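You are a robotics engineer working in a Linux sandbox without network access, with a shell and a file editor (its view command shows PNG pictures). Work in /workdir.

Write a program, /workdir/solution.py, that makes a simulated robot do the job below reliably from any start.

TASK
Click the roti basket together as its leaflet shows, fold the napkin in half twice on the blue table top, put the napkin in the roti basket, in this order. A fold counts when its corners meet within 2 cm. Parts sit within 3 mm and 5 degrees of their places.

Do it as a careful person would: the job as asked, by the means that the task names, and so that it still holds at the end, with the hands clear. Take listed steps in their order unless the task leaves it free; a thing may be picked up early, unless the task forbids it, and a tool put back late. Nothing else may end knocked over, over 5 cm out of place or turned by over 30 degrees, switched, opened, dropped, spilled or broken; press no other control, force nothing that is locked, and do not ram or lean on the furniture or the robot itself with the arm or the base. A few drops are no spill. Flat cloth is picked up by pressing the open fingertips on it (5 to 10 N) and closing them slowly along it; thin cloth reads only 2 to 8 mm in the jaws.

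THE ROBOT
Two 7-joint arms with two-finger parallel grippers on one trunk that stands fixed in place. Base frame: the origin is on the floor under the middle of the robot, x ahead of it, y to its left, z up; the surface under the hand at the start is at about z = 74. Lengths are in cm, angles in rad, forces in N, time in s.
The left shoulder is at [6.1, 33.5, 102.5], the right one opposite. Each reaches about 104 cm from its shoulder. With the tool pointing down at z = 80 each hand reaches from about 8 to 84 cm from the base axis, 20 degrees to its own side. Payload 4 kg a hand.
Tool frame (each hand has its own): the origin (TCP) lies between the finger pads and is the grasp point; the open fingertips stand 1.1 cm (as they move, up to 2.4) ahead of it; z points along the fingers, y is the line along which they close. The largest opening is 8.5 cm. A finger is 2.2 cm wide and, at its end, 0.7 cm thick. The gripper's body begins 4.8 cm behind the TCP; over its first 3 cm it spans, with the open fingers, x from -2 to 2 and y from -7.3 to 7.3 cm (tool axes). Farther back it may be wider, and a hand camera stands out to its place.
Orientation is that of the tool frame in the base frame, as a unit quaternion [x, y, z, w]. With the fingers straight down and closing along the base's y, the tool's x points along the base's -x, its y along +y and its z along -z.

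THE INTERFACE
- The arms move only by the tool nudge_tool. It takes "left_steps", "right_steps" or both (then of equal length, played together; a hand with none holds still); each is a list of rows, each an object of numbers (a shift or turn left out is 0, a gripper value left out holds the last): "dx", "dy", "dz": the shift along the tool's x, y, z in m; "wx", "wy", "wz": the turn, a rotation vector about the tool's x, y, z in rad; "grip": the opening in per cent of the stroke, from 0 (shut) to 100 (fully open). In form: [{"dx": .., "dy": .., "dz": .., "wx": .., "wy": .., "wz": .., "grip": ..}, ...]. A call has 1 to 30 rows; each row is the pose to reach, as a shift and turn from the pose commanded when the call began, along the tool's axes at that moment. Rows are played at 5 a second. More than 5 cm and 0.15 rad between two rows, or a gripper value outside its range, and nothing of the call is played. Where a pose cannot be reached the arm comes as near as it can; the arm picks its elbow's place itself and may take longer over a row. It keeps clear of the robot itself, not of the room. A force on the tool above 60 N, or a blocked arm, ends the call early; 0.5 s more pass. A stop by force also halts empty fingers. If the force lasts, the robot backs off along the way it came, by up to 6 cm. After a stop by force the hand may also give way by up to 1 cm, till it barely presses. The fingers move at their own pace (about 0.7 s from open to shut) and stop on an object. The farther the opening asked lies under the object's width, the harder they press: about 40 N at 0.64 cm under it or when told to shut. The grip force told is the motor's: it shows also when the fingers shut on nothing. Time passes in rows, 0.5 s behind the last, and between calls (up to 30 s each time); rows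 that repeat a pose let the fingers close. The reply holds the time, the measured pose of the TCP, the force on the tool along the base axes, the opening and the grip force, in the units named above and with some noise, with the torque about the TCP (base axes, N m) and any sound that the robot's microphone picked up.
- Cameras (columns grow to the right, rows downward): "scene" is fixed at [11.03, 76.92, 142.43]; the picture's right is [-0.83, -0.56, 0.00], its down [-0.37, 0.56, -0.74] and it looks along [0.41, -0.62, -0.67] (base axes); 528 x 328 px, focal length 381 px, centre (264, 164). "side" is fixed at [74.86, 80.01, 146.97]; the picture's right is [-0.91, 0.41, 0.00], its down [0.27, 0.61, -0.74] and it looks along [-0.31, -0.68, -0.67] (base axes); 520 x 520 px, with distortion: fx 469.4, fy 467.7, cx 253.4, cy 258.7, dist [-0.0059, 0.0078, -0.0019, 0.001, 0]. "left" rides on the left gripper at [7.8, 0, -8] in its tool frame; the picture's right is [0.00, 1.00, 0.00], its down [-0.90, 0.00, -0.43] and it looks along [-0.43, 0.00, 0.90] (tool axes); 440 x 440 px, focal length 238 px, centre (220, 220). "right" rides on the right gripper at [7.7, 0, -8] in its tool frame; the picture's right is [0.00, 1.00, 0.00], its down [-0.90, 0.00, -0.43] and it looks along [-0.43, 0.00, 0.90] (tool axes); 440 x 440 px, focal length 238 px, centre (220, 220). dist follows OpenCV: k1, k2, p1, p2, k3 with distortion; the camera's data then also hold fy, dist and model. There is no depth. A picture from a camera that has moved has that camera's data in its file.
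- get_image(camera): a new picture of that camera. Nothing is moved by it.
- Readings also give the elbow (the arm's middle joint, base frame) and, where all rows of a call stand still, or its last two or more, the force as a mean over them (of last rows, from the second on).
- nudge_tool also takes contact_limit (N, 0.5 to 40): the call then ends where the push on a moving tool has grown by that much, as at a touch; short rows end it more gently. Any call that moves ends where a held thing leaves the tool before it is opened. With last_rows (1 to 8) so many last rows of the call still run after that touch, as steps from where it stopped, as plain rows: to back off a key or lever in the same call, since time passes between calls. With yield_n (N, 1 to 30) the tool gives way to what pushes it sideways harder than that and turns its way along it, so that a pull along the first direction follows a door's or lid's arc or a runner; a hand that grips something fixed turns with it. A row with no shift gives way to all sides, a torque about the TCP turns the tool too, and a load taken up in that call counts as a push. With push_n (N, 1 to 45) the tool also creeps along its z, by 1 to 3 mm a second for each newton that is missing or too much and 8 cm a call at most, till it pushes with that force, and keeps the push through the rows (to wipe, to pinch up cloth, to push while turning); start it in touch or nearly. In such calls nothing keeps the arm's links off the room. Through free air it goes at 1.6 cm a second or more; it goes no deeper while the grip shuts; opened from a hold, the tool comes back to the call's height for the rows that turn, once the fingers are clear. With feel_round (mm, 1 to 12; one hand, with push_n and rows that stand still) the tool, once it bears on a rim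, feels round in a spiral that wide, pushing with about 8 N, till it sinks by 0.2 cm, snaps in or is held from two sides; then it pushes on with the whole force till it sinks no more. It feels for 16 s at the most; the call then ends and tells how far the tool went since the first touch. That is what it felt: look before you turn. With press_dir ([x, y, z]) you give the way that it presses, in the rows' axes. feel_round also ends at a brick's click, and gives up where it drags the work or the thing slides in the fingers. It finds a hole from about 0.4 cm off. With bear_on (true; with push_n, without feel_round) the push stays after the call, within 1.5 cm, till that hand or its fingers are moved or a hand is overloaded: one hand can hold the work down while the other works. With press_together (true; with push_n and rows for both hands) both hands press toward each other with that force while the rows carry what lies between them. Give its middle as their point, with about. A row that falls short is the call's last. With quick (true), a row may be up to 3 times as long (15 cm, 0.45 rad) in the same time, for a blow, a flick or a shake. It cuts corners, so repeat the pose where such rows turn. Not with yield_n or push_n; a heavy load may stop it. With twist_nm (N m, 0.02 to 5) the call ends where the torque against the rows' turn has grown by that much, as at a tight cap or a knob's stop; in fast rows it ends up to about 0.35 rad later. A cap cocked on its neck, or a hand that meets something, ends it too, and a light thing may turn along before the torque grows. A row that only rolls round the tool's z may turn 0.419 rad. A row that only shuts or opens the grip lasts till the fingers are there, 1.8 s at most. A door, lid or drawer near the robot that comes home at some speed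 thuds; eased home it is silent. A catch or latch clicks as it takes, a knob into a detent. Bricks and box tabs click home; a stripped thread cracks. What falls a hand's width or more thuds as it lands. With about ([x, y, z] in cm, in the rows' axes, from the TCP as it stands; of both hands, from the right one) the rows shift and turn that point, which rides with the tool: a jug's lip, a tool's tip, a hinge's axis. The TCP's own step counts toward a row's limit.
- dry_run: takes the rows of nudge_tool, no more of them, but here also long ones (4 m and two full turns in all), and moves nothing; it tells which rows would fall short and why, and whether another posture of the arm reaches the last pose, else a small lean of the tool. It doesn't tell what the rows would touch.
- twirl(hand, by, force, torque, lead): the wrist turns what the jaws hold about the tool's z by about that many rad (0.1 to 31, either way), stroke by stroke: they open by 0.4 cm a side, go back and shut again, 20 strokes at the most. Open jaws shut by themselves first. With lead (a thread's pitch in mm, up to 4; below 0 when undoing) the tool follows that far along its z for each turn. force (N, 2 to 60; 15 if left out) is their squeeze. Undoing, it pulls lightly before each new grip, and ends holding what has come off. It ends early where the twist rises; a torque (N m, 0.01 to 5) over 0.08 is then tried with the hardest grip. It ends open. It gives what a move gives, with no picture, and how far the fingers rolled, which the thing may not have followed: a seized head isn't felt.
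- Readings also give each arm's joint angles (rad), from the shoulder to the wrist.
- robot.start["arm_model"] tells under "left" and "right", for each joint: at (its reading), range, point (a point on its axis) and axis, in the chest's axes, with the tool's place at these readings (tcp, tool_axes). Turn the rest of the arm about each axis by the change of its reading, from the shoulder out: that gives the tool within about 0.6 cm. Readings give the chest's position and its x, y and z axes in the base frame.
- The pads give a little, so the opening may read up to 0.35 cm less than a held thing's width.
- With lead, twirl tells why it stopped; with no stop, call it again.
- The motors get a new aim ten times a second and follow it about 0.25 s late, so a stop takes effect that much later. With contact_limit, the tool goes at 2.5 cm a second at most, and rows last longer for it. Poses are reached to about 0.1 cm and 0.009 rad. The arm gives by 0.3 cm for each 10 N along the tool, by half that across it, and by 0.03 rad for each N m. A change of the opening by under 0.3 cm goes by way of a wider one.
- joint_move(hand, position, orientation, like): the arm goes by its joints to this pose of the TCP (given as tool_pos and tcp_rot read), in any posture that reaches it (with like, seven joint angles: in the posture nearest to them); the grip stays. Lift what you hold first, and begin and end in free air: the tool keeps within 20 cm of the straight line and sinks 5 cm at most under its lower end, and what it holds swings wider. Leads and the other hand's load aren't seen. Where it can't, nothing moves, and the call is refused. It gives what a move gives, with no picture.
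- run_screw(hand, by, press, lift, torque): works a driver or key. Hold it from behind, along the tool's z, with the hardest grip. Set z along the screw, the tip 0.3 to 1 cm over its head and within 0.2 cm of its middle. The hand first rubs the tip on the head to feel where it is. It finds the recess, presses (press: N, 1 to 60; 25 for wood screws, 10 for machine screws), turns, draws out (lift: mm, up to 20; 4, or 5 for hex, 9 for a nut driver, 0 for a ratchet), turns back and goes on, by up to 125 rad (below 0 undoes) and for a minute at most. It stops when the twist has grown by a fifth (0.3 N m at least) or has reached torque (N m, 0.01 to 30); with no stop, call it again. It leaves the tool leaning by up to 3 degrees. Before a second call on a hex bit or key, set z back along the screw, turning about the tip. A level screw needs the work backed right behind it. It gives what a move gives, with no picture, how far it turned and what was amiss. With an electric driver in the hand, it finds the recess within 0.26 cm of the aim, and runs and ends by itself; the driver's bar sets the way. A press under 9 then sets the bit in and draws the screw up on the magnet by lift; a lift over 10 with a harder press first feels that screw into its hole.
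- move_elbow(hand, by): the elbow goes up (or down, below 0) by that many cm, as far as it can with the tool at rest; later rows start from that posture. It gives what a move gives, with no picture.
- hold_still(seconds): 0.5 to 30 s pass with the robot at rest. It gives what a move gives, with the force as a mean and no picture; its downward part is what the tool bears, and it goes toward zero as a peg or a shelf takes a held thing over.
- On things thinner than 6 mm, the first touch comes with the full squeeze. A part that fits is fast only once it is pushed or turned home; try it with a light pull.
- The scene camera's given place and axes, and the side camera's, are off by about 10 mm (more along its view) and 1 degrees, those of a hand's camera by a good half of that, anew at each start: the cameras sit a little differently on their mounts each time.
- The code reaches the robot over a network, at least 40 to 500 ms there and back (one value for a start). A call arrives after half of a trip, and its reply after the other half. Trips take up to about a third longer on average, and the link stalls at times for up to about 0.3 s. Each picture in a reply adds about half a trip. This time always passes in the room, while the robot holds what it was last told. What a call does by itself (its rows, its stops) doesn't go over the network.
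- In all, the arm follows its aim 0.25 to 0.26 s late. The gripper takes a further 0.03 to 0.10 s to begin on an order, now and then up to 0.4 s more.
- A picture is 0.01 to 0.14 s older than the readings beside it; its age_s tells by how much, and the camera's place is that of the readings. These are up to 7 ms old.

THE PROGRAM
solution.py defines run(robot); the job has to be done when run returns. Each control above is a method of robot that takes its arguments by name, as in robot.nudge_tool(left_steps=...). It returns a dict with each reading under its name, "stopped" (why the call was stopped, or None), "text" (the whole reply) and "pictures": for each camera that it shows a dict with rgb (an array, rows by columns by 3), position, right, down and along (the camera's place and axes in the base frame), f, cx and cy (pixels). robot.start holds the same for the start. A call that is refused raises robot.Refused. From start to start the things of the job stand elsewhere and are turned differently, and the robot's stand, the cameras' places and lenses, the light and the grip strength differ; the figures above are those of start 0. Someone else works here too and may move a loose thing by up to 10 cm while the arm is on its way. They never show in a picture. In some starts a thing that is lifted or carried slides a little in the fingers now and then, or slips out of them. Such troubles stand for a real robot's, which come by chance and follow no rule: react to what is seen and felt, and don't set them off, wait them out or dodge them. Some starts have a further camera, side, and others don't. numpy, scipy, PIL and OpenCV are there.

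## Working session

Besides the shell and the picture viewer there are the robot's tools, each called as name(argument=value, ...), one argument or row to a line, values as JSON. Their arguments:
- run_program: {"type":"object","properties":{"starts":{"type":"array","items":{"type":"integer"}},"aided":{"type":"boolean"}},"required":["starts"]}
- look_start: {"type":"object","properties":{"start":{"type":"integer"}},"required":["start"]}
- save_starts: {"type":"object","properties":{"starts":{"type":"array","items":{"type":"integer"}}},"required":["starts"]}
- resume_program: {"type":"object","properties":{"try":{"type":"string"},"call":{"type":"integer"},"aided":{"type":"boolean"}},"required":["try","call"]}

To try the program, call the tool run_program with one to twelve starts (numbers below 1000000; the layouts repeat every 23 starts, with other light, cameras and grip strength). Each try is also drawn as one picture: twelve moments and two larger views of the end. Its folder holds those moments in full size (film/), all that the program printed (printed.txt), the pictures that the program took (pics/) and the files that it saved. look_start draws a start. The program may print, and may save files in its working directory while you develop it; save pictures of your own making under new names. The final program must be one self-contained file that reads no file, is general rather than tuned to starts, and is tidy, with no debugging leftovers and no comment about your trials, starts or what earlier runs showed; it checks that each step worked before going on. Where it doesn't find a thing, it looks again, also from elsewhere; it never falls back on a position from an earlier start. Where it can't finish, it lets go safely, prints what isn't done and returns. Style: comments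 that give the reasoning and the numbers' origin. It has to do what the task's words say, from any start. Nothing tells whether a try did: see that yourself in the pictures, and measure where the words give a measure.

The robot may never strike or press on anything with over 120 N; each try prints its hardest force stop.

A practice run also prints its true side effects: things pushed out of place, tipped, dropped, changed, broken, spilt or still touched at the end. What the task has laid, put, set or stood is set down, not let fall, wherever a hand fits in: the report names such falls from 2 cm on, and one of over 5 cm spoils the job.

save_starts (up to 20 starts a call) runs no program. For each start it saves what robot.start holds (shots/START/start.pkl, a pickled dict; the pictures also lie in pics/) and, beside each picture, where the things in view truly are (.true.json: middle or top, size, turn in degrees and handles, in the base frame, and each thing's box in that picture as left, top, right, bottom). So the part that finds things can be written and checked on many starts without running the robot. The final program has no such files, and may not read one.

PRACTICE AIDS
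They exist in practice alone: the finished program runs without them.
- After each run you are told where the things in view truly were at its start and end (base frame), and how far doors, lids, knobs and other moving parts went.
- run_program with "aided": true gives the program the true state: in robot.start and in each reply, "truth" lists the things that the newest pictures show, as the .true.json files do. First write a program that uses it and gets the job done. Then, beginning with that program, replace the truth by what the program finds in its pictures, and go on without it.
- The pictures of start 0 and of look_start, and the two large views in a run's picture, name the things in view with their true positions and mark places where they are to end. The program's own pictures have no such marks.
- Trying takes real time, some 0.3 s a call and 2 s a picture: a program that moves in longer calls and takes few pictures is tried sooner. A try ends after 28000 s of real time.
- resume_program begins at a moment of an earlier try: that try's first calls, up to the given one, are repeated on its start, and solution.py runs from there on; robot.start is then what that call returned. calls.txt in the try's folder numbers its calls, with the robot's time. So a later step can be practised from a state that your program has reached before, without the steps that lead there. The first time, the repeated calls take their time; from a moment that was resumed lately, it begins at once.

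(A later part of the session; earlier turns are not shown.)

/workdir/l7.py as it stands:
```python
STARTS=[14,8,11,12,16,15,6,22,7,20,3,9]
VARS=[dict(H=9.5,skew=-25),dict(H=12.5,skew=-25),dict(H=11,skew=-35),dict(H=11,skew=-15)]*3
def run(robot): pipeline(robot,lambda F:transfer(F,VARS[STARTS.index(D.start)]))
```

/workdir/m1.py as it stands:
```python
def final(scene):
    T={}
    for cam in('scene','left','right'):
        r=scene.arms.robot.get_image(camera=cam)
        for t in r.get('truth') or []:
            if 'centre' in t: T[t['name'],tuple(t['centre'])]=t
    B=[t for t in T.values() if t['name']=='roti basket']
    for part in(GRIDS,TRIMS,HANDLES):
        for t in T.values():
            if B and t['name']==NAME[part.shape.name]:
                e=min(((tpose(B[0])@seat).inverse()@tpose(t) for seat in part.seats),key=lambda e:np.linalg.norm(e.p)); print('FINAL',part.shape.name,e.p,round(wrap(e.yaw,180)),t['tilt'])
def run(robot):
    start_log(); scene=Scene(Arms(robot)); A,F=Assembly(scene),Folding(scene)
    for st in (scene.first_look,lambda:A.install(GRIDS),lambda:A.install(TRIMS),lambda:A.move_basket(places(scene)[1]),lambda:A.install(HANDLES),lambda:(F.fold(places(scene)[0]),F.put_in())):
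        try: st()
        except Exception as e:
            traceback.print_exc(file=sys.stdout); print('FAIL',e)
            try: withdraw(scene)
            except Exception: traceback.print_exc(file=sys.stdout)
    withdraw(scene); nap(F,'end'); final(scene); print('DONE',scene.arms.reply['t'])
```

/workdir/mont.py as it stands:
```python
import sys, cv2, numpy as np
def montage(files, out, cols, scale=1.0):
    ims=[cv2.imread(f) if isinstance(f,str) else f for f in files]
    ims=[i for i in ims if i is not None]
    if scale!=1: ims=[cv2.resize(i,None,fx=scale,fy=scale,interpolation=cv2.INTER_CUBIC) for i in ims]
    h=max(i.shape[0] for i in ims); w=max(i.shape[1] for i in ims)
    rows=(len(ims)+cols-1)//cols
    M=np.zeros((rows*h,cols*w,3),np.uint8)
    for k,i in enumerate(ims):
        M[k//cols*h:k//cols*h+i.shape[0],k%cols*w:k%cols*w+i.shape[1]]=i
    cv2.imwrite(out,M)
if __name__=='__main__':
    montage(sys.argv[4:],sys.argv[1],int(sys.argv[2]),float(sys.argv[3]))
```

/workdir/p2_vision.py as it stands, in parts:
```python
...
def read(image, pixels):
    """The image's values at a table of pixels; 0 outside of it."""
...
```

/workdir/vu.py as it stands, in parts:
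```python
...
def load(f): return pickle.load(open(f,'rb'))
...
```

View /workdir/tmp.png

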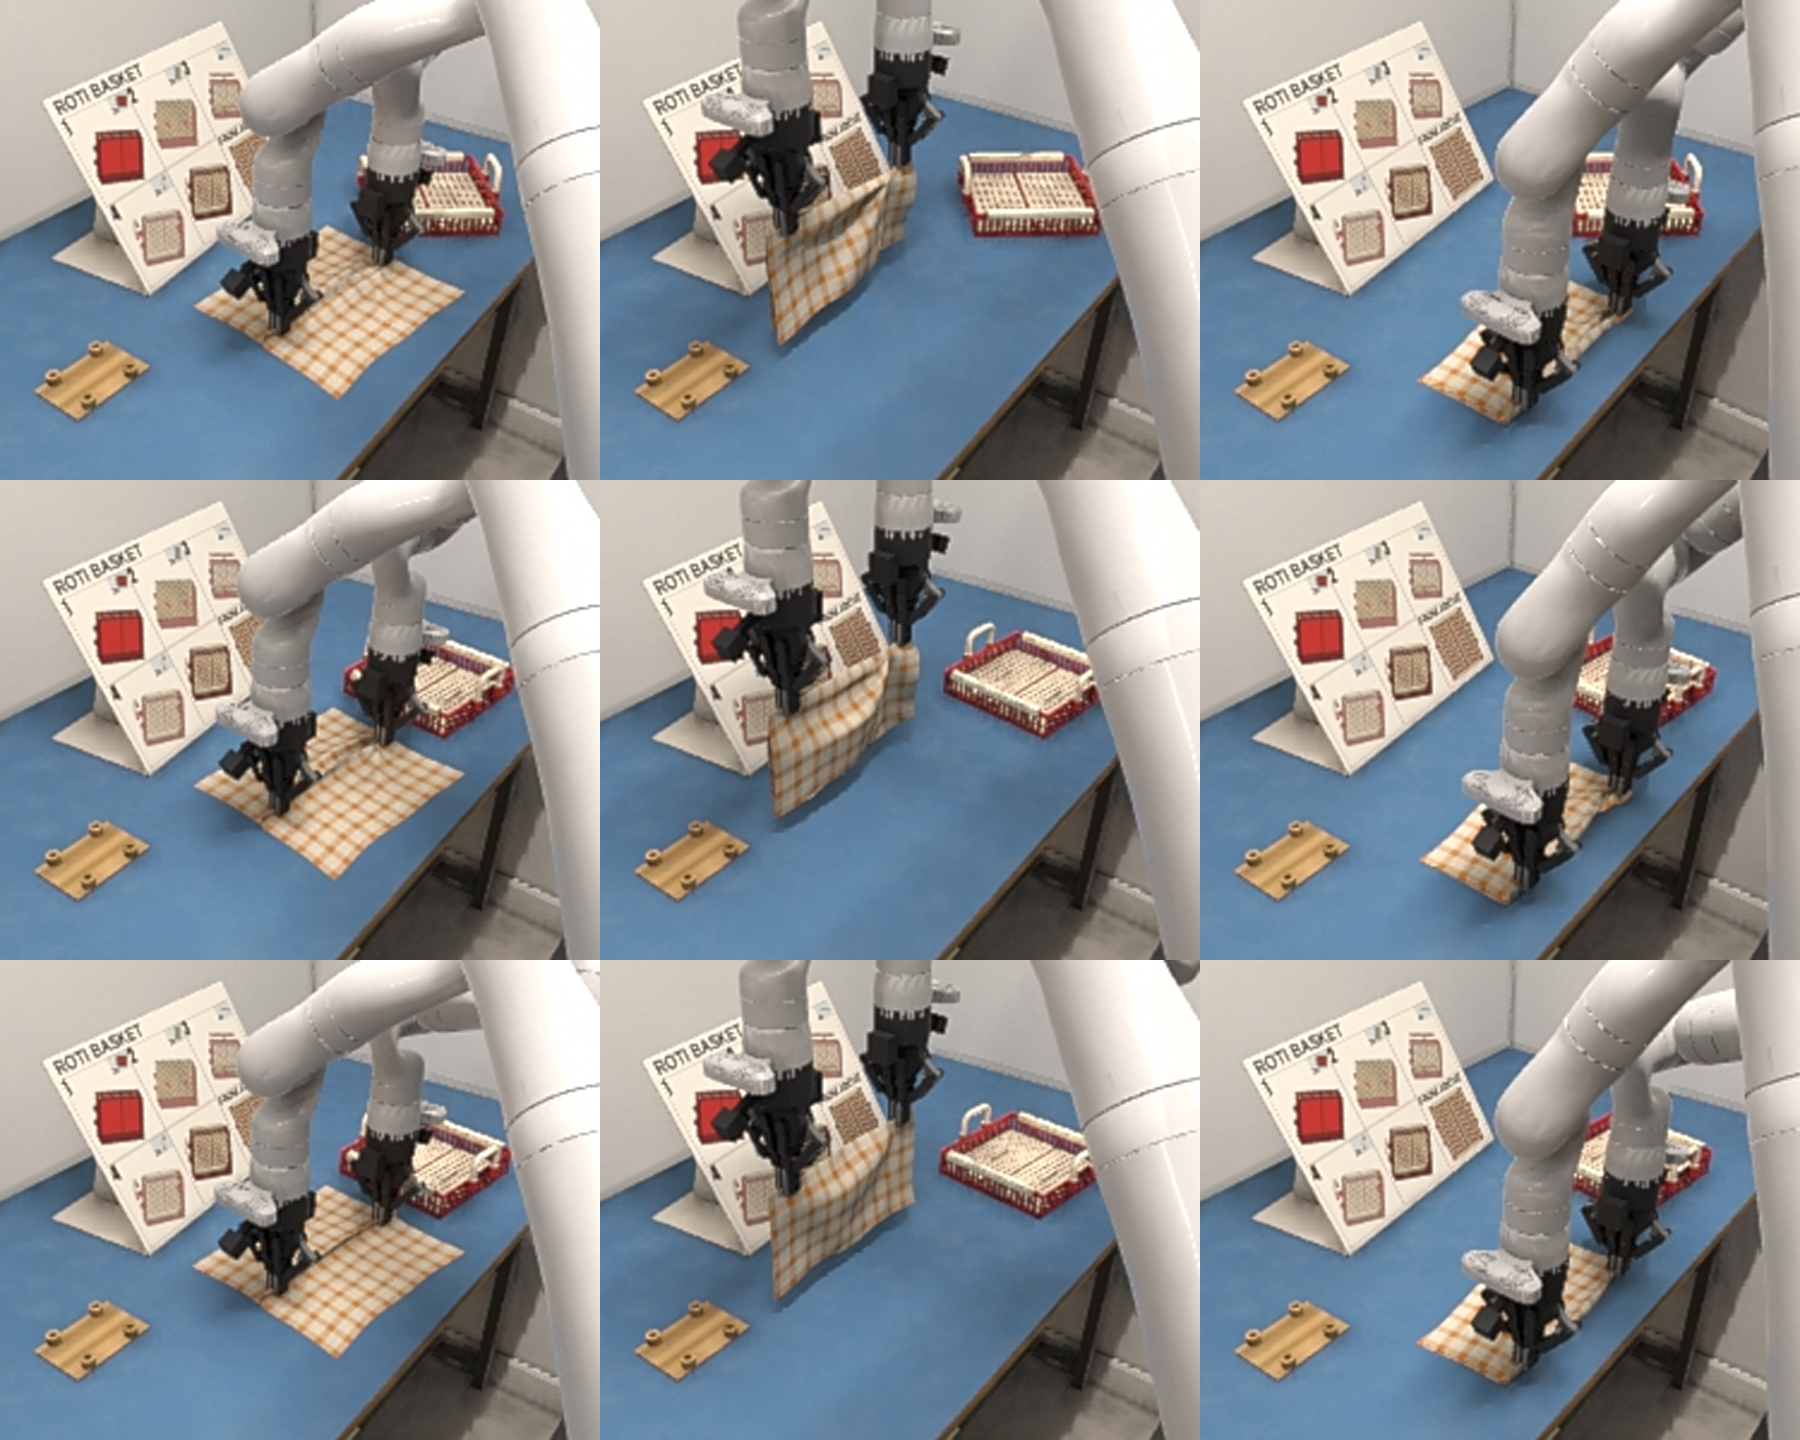

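```bash
cd /workdir; W=170 ./L 049 7 | grep -v '^NAP\|^TR\|^ST' | sed -n 14,110p | grep -v 'sight [a-z]*$'
```

```text
   015 sight holder [(0.94, [67.6, 30.1], 0)]
   015 sight grid [(1.43, [48.0, 22.1], 30), (1.36, [48.0, 43.7], 132)]
== grid   right t 78 cost  0.53 at [48.  22.1]   30 lean x 10 y  6 cam   30->   5 to [ 56.5 -42.9  75.2]    5 
   016 refine grid sup 0.98/0.98 moved 0.26 err [0.07 0.09 0.02] -0.3 tilt 0.1/0
   017 refine grid sup 0.56/0.47 moved 1.04 err [-2.45  1.38  0.05] 0.2 tilt 0.1/0
== grid   right t 95 cost  0.52 at [48.2 21.3]   30 lean x 10 y  6 cam   30->   5 to [ 56.5 -42.9  75.2]    5 
   018 refine grid sup 0.97/0.97 moved 2.84 err [0.07 0.09 0.02] 0.2 tilt 0.0/0
   019 refine grid sup 0.98/0.98 moved 0.06 err [0.06 0.11 0.08] 0.2 tilt 0.1/0
   020 pick grid sup 0.95 moved 0.06 err [ 0.15  0.11 -0.03] 0.3 tilt 0.1/0
   grip 0.41 22.2
   021 held [0.07, 0.07, 0.06, 0.05, 0.04, 0.07, 0.11, 0.06] change [-0.02  0.13  0.13  0.6  -0.43 -0.38] err [0.13 0.35 4.17] -0.2 tilt 0.8/9
   021 refine basket sup 0.96/0.95 moved 0.17 err [-0.09  0.07  0.04] 0.2 tilt 0.0/0
    ! r 117.0 [ 55.97 -42.42  82.84] F [0.9, 0.1, -0.1] S 1 (right hand): the held thing left the tool; the commanded pose is now the
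it slipped out of the fingers; looking again
   022 sight basket [(1.62, [56.2, -37.8], 95)]
   023 sight grid [(1.28, [48.0, 43.6], 132)]
   024 sight basket [(1.54, [56.1, -37.6], 95)]
   025 sight grid [(1.56, [48.0, 43.7], 132)]
   026 sight basket [(1.52, [56.1, -37.8], 95)]
   027 sight grid [(1.66, [48.1, 43.7], 132)]
   029 sight basket [(1.81, [56.1, -37.8], 95)]
<run_path>.Mishap: it slipped out of the fingers

During handling of the above exception, another exception occurred:

         ~~^^
                                       ~~~~~~~~~^^^^^^^
<run_path>.Trouble: not found: grid
FAIL not found: grid
== trim   right t 172 cost  0.10 at [ 39.7 -29.9]   89 lean x -0 y -0 cam   89->  95 to [ 46.  -38.7  78.9]   95 
   030 refine trim sup 1.00/1.00 moved 0.07 err [-0.13 -0.01  0.06] -0.1 tilt 0.0/0
   031 refine trim sup 1.00/1.00 moved 0.03 err [-0.12 -0.01  0.03] -0.1 tilt 0.0/0
   032 pick trim sup 0.97 moved 0.09 err [-0.16  0.07 -0.05] -0.1 tilt 0.1/0
   grip 1.2 25.6
   033 held [0.98, 0.97, 0.72, 0.71, 0.98, 0.72, 0.45, 0.41] change [-0.02 -0.   -0.08  0.05 -0.28 -0.01] err [-0.13  0.04  0.05] 0.3 tilt 0.4/0
   033 refine basket sup 0.61/0.61 moved 0.09 err [-0.11  0.07  0.03] 0.2 tilt 0.2/0
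   034 confirm basket sup 0.81 moved 0.04 err [-0.1   0.08  0.07] 0.2 tilt 0.2/0
    ! r 194.8 [ 45.93 -38.55  80.33] F [-2.1, -0.8, 13.9]  ['heard: snap']
RES trim #0 OK short -0.06 F [-2.1, -0.8, 13.9] true [ 0.01 -0.11  0.  ] 0 tilt 0
== trim   right t 198 cost  1.60 at [ 87.5 -26.8]  160 lean x 31 y -2 cam  -26-> -90 to [ 70.5 -28.   75.3]   90 STOP
   036 refine trim sup 0.89/0.86 moved 0.22 err [-0.06  0.19  0.03] -0.1 tilt 0.0/0
   037 refine trim sup 0.95/0.93 moved 0.04 err [-0.04  0.16  0.04] -0.2 tilt 0.0/0
   grip 1.24 26.0
== trim   right t 226 cost  0.00 at [ 70.5 -28. ]   90 lean x  0 y  0 cam   90->  95 to [ 66.1 -36.7  79. ]   95 
   039 refine trim sup 1.00/1.00 moved 0.18 err [-0.07  0.04  0.06] -0.2 tilt 0.0/0
   040 refine trim sup 1.00/1.00 moved 0.04 err [-0.09  0.06  0.03] -0.2 tilt 0.0/0
   041 pick trim sup 0.96 moved 0.02 err [-0.08 -0.02 -0.05] -0.1 tilt 0.0/0
   grip 1.22 26.3
   042 held [0.95, 0.95, 0.7, 0.71, 0.97, 0.68, 0.42, 0.4] change [ 0.    0.   -0.02  0.07  0.15  0.05] err [-0.1  -0.   -0.03] 0.0 tilt 0.4/0
   042 refine basket sup 0.66/0.43 moved 0.03 err [-0.13  0.05  0.05] 0.2 tilt 0.0/0
   043 confirm basket sup 0.87 moved 0.03 err [-0.12  0.02  0.05] 0.3 tilt 0.1/0
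    ! r 248.4 [ 66.13 -36.73  81.99] F [-0.1, 0.7, -0.1] S 2 (right hand): the held thing left the tool; the commanded pose is now the
it slipped out of the fingers; looking again
   044 sight basket [(1.55, [56.2, -37.8], 95)]
   046 sight basket [(1.29, [56.1, -37.6], 95)]
   048 sight basket [(1.34, [56.0, -37.8], 95)]
   051 sight basket [(1.56, [56.1, -37.7], 95)]
       ~~~~~~~~~^^^^^^^^^^^^^^^^^^^^^^^^^^^^^^^^^^^^^^
                                                            ~^^^^^^^^^^^^^^
                 ~~~~~~~~~~~~~~~~~~~~~~~~~~~~~~~~~~~~~~~~~~~~~~^^^^^^^^^^^^^^^^^^^^^^^^^^^^^^^^^^^^^^^
                                                        ~^^^^
       ~~~~~^^^^^^^^^^^^^^^^^^^^^^^^^^^^
<run_path>.Mishap: it slipped out of the fingers

During handling of the above exception, another exception occurred:

         ~~^^
                                                               ~~~~~~~~~^^^^^^^
<run_path>.Trouble: not found: trim
FAIL not found: trim
   052 refine basket sup 0.72/0.71 moved 0.16 err [-0.16  0.03  0.08] 0.3 tilt 0.1/0
   053 refine basket sup 0.94/0.94 moved 0.07 err [-0.16  0.1   0.08] 0.2 tilt 0.1/0
   054 refine basket sup 0.76/0.75 moved 0.23 err [-0.15 -0.04  0.07] -0.2 tilt 0.0/0
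== handle right t 337 cost  2.08 at [67.6 26.6]    0 lean x 15 y 34 cam   -9-> 121 to [ 47.5 -44.   82.1]  130 
   055 refine handle sup 0.55/0.52 moved 0.56 err [0.06 0.13 0.07] 0.3 tilt 0.0/0
```

```bash
cd /workdir; W=170 ./L 049 12 | grep -v '^NAP\|^TR\|^ST' | sed -n 14,75p | grep -v 'sight [a-z]*$'
```

```text
   015 sight holder [(0.96, [62.8, 25.2], 0)]
   015 sight grid [(1.45, [46.9, 40.2], 120), (1.46, [44.5, 21.7], 2)]
   015 sight trim [(1.58, [32.3, -13.7], 88)]
== grid   right t 73 cost  0.28 at [44.5 21.7]    2 lean x  0 y  0 cam    2->   2 to [ 46.8 -43.1  75.2]    2 
   016 refine grid sup 0.93/0.93 moved 0.30 err [0.09 0.12 0.08] 0.3 tilt 0.1/0
   017 refine grid sup 0.96/0.96 moved 0.03 err [0.1  0.09 0.11] 0.3 tilt 0.1/0
   018 pick grid sup 0.95 moved 0.09 err [0.09 0.01 0.02] 0.2 tilt 0.1/0
   grip 0.42 17.5
    ! r 100.8 [ 46.08 -14.92  84.58] F [0.8, -3.2, 0.4] S 15 (right hand): the held thing left the tool; the commanded pose is now th
it slipped out of the fingers; looking again
   019 sight basket [(1.38, [46.7, -38.1], 92)]
   020 sight grid [(1.45, [46.9, 40.2], 120), (1.11, [46.1, -13.7], 0)]
== grid   right t 120 cost  0.00 at [ 46.1 -13.7]    0 lean x -0 y -0 cam    0->   2 to [ 46.8 -43.1  75.2]    2 
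   021 refine grid sup 0.75/0.75 moved 0.29 err [0.14 0.08 0.05] -0.2 tilt 0.1/0
   022 refine grid sup 0.70/0.69 moved 0.05 err [0.11 0.05 0.07] -0.2 tilt 0.1/0
   023 pick grid sup 0.79 moved 0.04 err [0.11 0.08 0.09] -0.2 tilt 0.1/0
   grip 0.4 17.5
    ! r 140.7 [ 46.43 -19.07  84.38] F [0.8, -4.2, -0.6] S 6 (right hand): the held thing left the tool; the commanded pose is now the
it slipped out of the fingers; looking again
   024 sight basket [(1.39, [46.7, -38.1], 92)]
   025 sight grid [(1.49, [46.9, 40.3], 120), (1.0, [46.4, -16.5], 0)]
== grid   right t 153 cost  0.00 at [ 46.4 -16.5]    0 lean x  0 y -0 cam    0->   2 to [ 46.9 -43.2  75.2]    2 
   026 refine grid sup 0.54/0.54 moved 1.11 err [ 0.11 -1.2   0.08] -0.1 tilt 0.1/0
a grid is not where it was; looking again
   027 sight basket [(1.45, [46.7, -38.1], 92)]
   028 sight grid [(1.5, [46.9, 40.2], 120), (0.99, [46.4, -16.6], 0)]
== grid   right t 174 cost  0.00 at [ 46.4 -16.6]    0 lean x -0 y -0 cam    0->   2 to [ 46.8 -43.1  75.2]    2 
   029 refine grid sup 0.54/0.54 moved 1.01 err [ 0.12 -1.18  0.06] -0.1 tilt 0.1/0
a grid is not where it was; looking again
   030 sight basket [(1.38, [46.7, -38.1], 92)]
   031 sight grid [(1.48, [46.9, 40.2], 120), (0.98, [46.4, -16.5], 0)]
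== grid   right t 196 cost  0.00 at [ 46.4 -16.5]    0 lean x  0 y -0 cam    0->   2 to [ 46.8 -43.1  75.2]    2 
   032 refine grid sup 0.56/0.56 moved 1.14 err [ 0.07 -1.22  0.06] -0.1 tilt 0.1/0
   033 refine grid sup 0.66/0.66 moved 0.06 err [ 0.11 -1.18  0.09] -0.1 tilt 0.1/0
    ! r 211.6 [ 46.48 -17.61  78.15] F [0.0, -0.5, 0.3] S 7 (right hand):  by as much as was asked; the commanded pose now lies on th
   grip 0.0 16.1
the fingers missed a grid; looking again
   034 sight basket [(1.37, [46.7, -38.1], 92)]
   035 sight grid [(1.42, [46.9, 40.2], 120), (0.89, [46.4, -16.7], 0)]
== grid   right t 234 cost  0.00 at [ 46.4 -16.7]    0 lean x  0 y -0 cam    0->   2 to [ 46.8 -43.1  75.2]    2 
   036 refine grid sup 0.55/0.55 moved 1.13 err [ 0.12 -1.23  0.06] 0.3 tilt 0.1/0
   037 refine grid sup 0.65/0.65 moved 0.05 err [ 0.11 -1.21  0.1 ] 0.3 tilt 0.1/0
    ! r 248.1 [ 46.48 -17.78  78.14] F [-0.1, 0.6, 0.4] S 6 (right hand):  by as much as was asked; the commanded pose now lies on th
   grip 0.0 16.5
the fingers missed a grid; looking again
   038 sight basket [(1.36, [46.7, -38.1], 92)]
   039 sight grid [(1.44, [46.9, 40.2], 120), (0.89, [46.4, -16.9], 0)]
== grid   right t 261 cost  0.00 at [ 46.4 -16.9]    0 lean x  0 y -0 cam    0->   2 to [ 46.8 -43.1  75.2]    2 
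   040 refine grid sup 0.55/0.55 moved 1.07 err [ 0.11 -1.18  0.06] 0.2 tilt 0.1/0
   041 refine grid sup 0.63/0.62 moved 0.04 err [ 0.1  -1.16  0.09] 0.2 tilt 0.1/0
```

```bash
cd /workdir; python - <<'E'
import glob,cv2,pickle
from mont import montage
ims=[]
def g(r,s,n):
    f=glob.glob(f'runs/{r:03d}_start{s}/{n:03d}_*.png')[0]; d=pickle.load(open(f[:-3]+'pkl','rb')); print(f,[(t['name'][:7],t['centre'],t['yaw'],t['tilt']) for t in d['truth'] if 'centre' in t and 'leaflet' not in t['name']]); return cv2.imread(f)
ims=[g(49,7,21),g(49,7,29),g(49,7,51),g(48,20,33),g(49,12,26),g(49,12,33)]
for r,s in((48,20),(38,12)):
    L=open(f'runs/{r:03d}_start{s}/log.txt').read().split('== handle')[-1]
    import re; n=[int(x) for x in re.findall(r'^   (\d\d\d) sight',L,re.M)]; print(sorted(set(n))); ims.append(g(r,s,sorted(set(n))[1]))
montage(ims,'tmp.png',4)
E
```

```text
Traceback (most recent call last):
  File "<stdin>", line 6, in <module>
  File "<stdin>", line 5, in g
KeyError: 'yaw'
```

View /workdir/tmp.png

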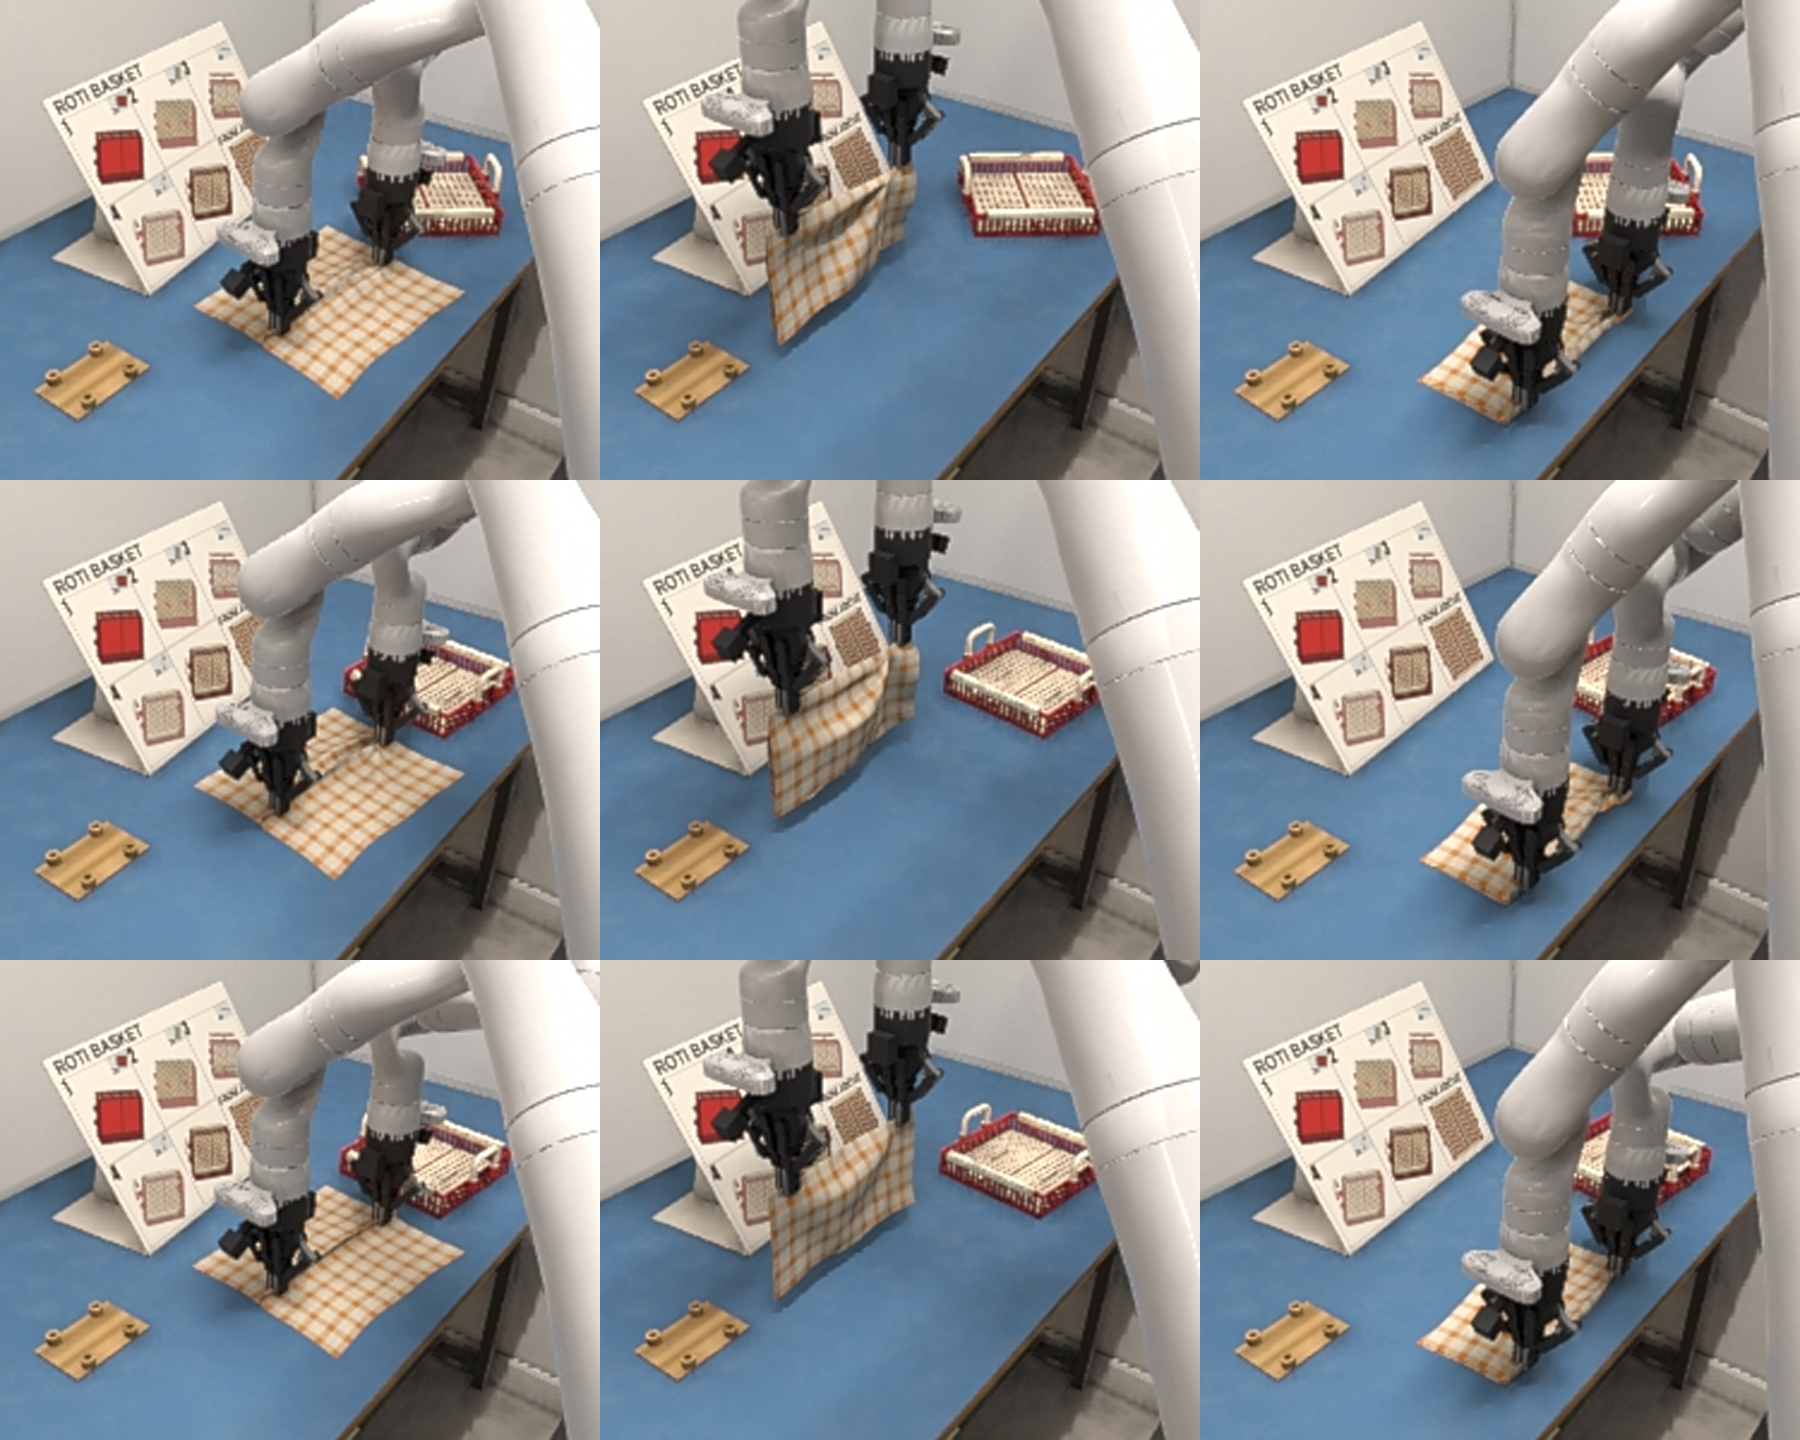

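```bash
cd /workdir; wc -l p*.py dev2.py lab.py tr.py l7.py m1.py; cat build.sh; cat p5_cloth.py
```

```text
  296 p1_motion.py
  445 p2_vision.py
  224 p3_scene.py
  447 p4_basket.py
  238 p5_cloth.py
   51 p6_main.py
   15 pin.py
  105 dev2.py
   31 lab.py
   38 tr.py
    3 l7.py
   20 m1.py
 1913 total
#!/bin/sh
# build.sh [dev main]: without arguments the final program
cd /workdir
if [ -n "$1" ]; then cat p1_*.py p2_*.py p3_*.py p4_*.py $(ls p5_*.py 2>/dev/null) p6_*.py dev2.py $1 > solution.py
else cat p[1-6]_*.py | grep -v '#DEV' > solution.py; fi
python -c "compile(open('solution.py').read(),'s','exec')" && wc -l solution.py


# --------------------------------------------------------------------- cloth

# The napkin is folded square to the robot: first toward it, then to its left.
NEAR, LEFT = heading(180), heading(90)
DIAGONAL = unit(LEFT - NEAR)    # from the folded napkin's closed corner inward
SCOOP_LEAN = 10
INSET = 3.7     # how far inside the edges the hands pinch; nearer, the edge curls
BITE = 4.1      # cloth between the fingertips; under 3.8 cm it may not buckle


def polyline(knots, steps):
    """Points along straight lines through the knots, the first left out, with
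    no number changing by more than its step."""
    knots = np.array(knots, float)
    return np.vstack([np.linspace(a, b, 2 + int(max(abs(b - a) / steps)))[1:]
                      for a, b in zip(knots, knots[1:])])


def cloth_points(view, middle, half, z):
    """The piece of cloth in the square about `middle`, as points on level z."""
    points = lattice(at_height(middle, z), half, 0.1)
    seen = view.sample(view.colour["tan"] + view.colour["pale"], points) > 0.5
    seen = cv2.morphologyEx(seen.astype(np.uint8), cv2.MORPH_OPEN, np.ones((3, 3)))
    # A plain pale thing next to the cloth has no orange checks near it.
    checks = (view.sample(view.colour["tan"], points) > 0.5).astype(np.uint8)
    near_checks = cv2.dilate(cv2.erode(checks, np.ones((3, 3))), np.ones((41, 41)))
    points = points[largest_patch(seen & near_checks > 0)]
    if len(points) < 8000:
        raise Mishap("the napkin is not where it was")
    return points


def outermost(points, way):
    return points[np.argmax(points @ way)]


def chord(points, through, way):
    """Where the line through a point along `way` enters and leaves the cloth."""
    offsets = points - through
    strip = offsets[abs(offsets @ np.cross(way, UP)) < 1] @ way
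    return through + np.outer(np.percentile(strip, (0.3, 99.7)), way)


def both_ends(middle, yaw, reaches):
    """The hands on a line with this heading, their cameras outward."""
    return {hand: tips_at(middle + reach * heading(yaw + side), down(yaw + side))
            for hand, side, reach in zip(HANDS, (0, 180), reaches)}


class Folding:
    """Folds the napkin and puts it in the basket. Limp cloth slips off when it
    is held by its edges, so it is always held by a crease."""

    def __init__(self, scene):
        self.scene, self.arms = scene, scene.arms

    def pinch(self, tools, width, force, drift=(0, 0, 0), ease=0.0):
        """Sets the open fingertips on the cloth and closes them slowly along it.
        The tool shifts by `drift`, in its axes, for each cm that they close.
        From the opening `ease` on they stop pressing."""
        arms, here = self.arms, flat(0, 0, 0, 0)

        def together(rows, **options):
            arms.nudge(**{hand + "_steps": rows for hand in tools}, **options)

        def closing(start, end):
            widths = np.r_[start, np.linspace(start, end, 2 + int((start - end) / 0.38)), end]
            # The fingers follow their orders about one row late.
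            return [arms.row(here, here.shifted((start - was) * np.array(drift)), now)
                    for was, now in zip(widths, widths[1:])]

        for height, step in ((5, ROW_SHIFT), (0.8, 1.5)):
            goals = {hand: tool.shifted(height * UP) for hand, tool in tools.items()}
            if not arms.move_both(goals, step, grip=width):
                arms.fail(" or the ".join(tools))
        together([{}] * 8, push_n=force)
        together(closing(width, ease), push_n=force)
        if ease:
            together([arms.row(here, here.backed(0.35), None)])
            together(closing(ease, 0))
        together([{}] * 2)
        self.check_hold(tools)

    def check_hold(self, hands):
        """A crease reads 0.15 cm or more in the fingers."""
        if any(self.arms.opening(hand) < 0.1 for hand in hands):
            raise Mishap("the fingers have no hold of the napkin")

    def carry(self, paths):
        if not self.arms.play(paths):
            self.arms.fail(" or the ".join(paths))
        self.check_hold(paths)

    def retried(self, take):
        """A pinch that comes up empty leaves the cloth lying, so it is tried
        again after a new look."""
        arms = self.arms
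        for _ in range(3):
            try:
                return take()
            except Mishap as mishap:
                print(f"{mishap}; looking again")
                low = [hand for hand in HANDS if arms.pose(hand).p[2] < TABLE + 5]
                if low:
                    arms.grip(low, BITE)
                    arms.move_both({hand: arms.pose(hand).shifted(6 * UP) for hand in low}, 1.5)
        raise Trouble("the napkin could not be picked up")

    def middle_line(self):
        """The flat napkin's middle, and the places for the left and the right
        hand. Its edges are not straight, so these are measured from the edges
        next to them."""
        scene = self.scene
        square = scene.loose[NAPKIN][0]
        view = scene.look_down("right", square.p, 36)
        square = search(view, NAPKIN, square.p, 11)[0][1]
        points = cloth_points(view, square.p, 18, square.p[2])
        scene.loose[NAPKIN] = [square]
        yaw = wrap(square.yaw, 90)
        corners = [outermost(points, heading(yaw + way)) for way in (45, 135, 225, 315)]
        sides = np.linalg.norm(corners - np.roll(corners, 1, 0), axis=1)
        if abs(sides - 2 * NAPKIN.half[0]).max() > 2.5:
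            raise Trouble("the napkin does not lie flat")
        middle, across = np.mean(corners, 0), heading(yaw + 90)
        ends = chord(points, middle, -across) - np.outer((INSET, -INSET), across)
        return middle, *(chord(points, end, heading(yaw)).mean(0) for end in ends)

    def take_middle(self):
        """Pinches both ends of the middle line. Returns its middle, its heading
        and how far the hands are from the middle."""
        middle, left, right = self.middle_line()
        across = unit(left - right)
        reaches = np.array([(left - middle) @ across, (middle - right) @ across])
        middle, yaw = right + reaches[1] * across, azimuth(across)
        for hand in HANDS[::-1]:
            self.arms.travel(hand, both_ends(middle + 9 * UP, yaw, reaches)[hand], BITE)
        # Once the ridge stands, pressing fingers would only crumple it.
        self.pinch(both_ends(middle, yaw, reaches), BITE, 7, ease=2.3)
        return middle, yaw, reaches

    def fold_once(self, crease):
        """Both hands lift the middle line till the halves hang side by side,
        then draw them down flat, with the crease's middle at `crease`. The
        right hand keeps its hold; returns how far from the middle that is."""
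        arms = self.arms
        middle, yaw, reaches = self.retried(self.take_middle)
        # Half the napkin hangs 13 cm from the fingers; 21 cm lays it out straight.
        hanging = at_height(crease - 21 * NEAR, middle[2] + 17)
        risen = at_height(middle + 0.77 * (hanging - middle), hanging[2])
        knots = [(*middle, yaw), (*risen, 90), (*hanging, 90)]
        for way in (polyline(knots, (1.2, 1.2, 1.2, 3)),
                    polyline([knots[-1], (*crease[:2], middle[2] + 0.6, 90)], 0.85)):
            poses = [both_ends(knot[:3], knot[3], reaches - 0.1) for knot in way]
            self.carry({hand: [pose[hand] for pose in poses] for hand in HANDS})
        tool = arms.pose("left")
        arms.play({"left": [tool] * 3}, grip=2.1)
        arms.go("left", tool.shifted(3 * NEAR + 2.5 * UP), step=0.7)
        arms.go("left", tool.shifted(3 * NEAR + 10 * UP), step=2)
        self.scene.park("left")
        return reaches[1]

    def fold_again(self, crease, half):
        """The right hand takes its end of the crease in a half circle to the
        other end, round the far side. The half that it leads rolls over in a
        cone, so both layers stay held."""
        arms, hand = self.arms, "right"

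        def on_circle(angle, z):
            # The crease rises from the table by about 1.6 cm with no more length.
            radius = np.sqrt(half ** 2 - max(0, z - 1.6) ** 2)
            return tips_at(crease + radius * heading(angle - 90) + z * UP, down(angle - 90))

        knots = [(0, 0.7), (15, 4), (45, 6), (135, 6), (163, 4), (179, 1.6)]
        self.carry({hand: [on_circle(*knot) for knot in polyline(knots, (6, 1.5))]})
        end = on_circle(*knots[-1])

        def beside(near, z):
            return end.shifted(near * NEAR + (z - 1.6) * UP)

        arms.play({hand: [end] * 2}, grip=1.5)
        arms.go(hand, beside(0.5, 3), beside(1, 6), step=0.8)
        # The pinched ridge stands up and holds the top layer back. Shut fingers
        # press it over and draw it a little toward the robot.
        arms.go(hand, beside(-1, 5), grip=0)
        arms.go(hand, beside(-0.5, 2.5), beside(1.3, 1.0), step=0.6)
        arms.nudge(right_steps=[{}] * 8, push_n=3)
        arms.move(hand, arms.pose(hand).shifted(1.2 * NEAR), step=0.21, push_n=2)
        arms.go(hand, arms.pose(hand).shifted(6 * UP), step=1.5)

    def fold(self, crease):
        self.fold_again(crease, self.fold_once(crease))
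        self.scene.loose[NAPKIN] = [flat(*(crease + 7 * (LEFT - NEAR))[:2], 0)]

    def scoop(self):
        """Takes all layers by the closed corner. One finger pins them, while the
        other one, which is lower, comes in along the table from 1 cm outside."""
        middle, inward, lean = self.scene.loose[NAPKIN][0].p, DIAGONAL, SCOOP_LEAN
        view = self.scene.look_down("right", middle, 28)
        corner = outermost(cloth_points(view, middle, 14, TABLE + 0.4), -inward)
        axes = down(azimuth(inward) - 90, lean, azimuth(inward))
        sine, cosine = np.sin(np.radians(lean)), np.cos(np.radians(lean))
        width, across = (BITE + 1) / cosine, cosine * inward + sine * UP
        tips = at_height(corner - inward, TABLE + 0.7 * sine) + width / 2 * across
        drift = (0, (cosine ** 2 - 0.5) * (across @ axes[:, 1]), 0.1)
        tool = Pose(tips, axes).backed(tip_ahead(width))
        self.arms.travel("right", tool.shifted(7 * UP), width)
        self.pinch({"right": tool.shifted(0.4 * UP)}, width, 6, drift)

    def put_in(self):
        """Draws the napkin by its closed corner over the rim. The layers would
        fan out if it hung free or went round a bend, so it trails straight
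        behind the hand, 30 degrees askew to fit in the basket."""
        arms, scene, hand = self.arms, self.scene, "right"
        scene.locate(scene.hide_seated(scene.look_down(hand, scene.basket.p, 30)), BASKET, scene.basket)
        self.retried(self.scoop)
        start = at_height(arms.pose(hand).point([0, 0, TIP]), TABLE)
        first, last = azimuth(DIAGONAL), 65 + wrap(scene.basket.yaw, 180)

        def tool(point, z, trail=last, lean=0):
            return tips_at(point + z * UP, down(trail - 90, lean, trail))

        def before(cm):
            return at_height(scene.basket.p, TABLE) + cm * heading(last)

        # 9.5 cm up, the cloth clears the trim and its end still drags.
        self.carry({hand: arms.route(hand, [
            tool(start - DIAGONAL, 2.5, first, SCOOP_LEAN),
            tool((start + before(17)) / 2, 7.5, (first + 2 * last) / 3, SCOOP_LEAN / 2),
            tool(before(17), 9), tool(before(12), 9.5)], 1.2)})
        end = tool(before(-8), 3.7)
        self.carry({hand: arms.route(hand, [tool(before(3), 9.5), tool(before(-4.5), 6), end], 1.1)})
        arms.play({hand: [end] * 2}, grip=2.5)
        arms.go(hand, end.backed(3), tool(before(-3), 16), step=1)
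        points = cloth_points(scene.look_down(hand, scene.basket.p, 30), scene.basket.p, 22, TABLE + 3)
        if abs(scene.basket.local(points)[:, :2]).max() > 11.5:
            raise Trouble("the napkin hangs over the basket's rim")
```

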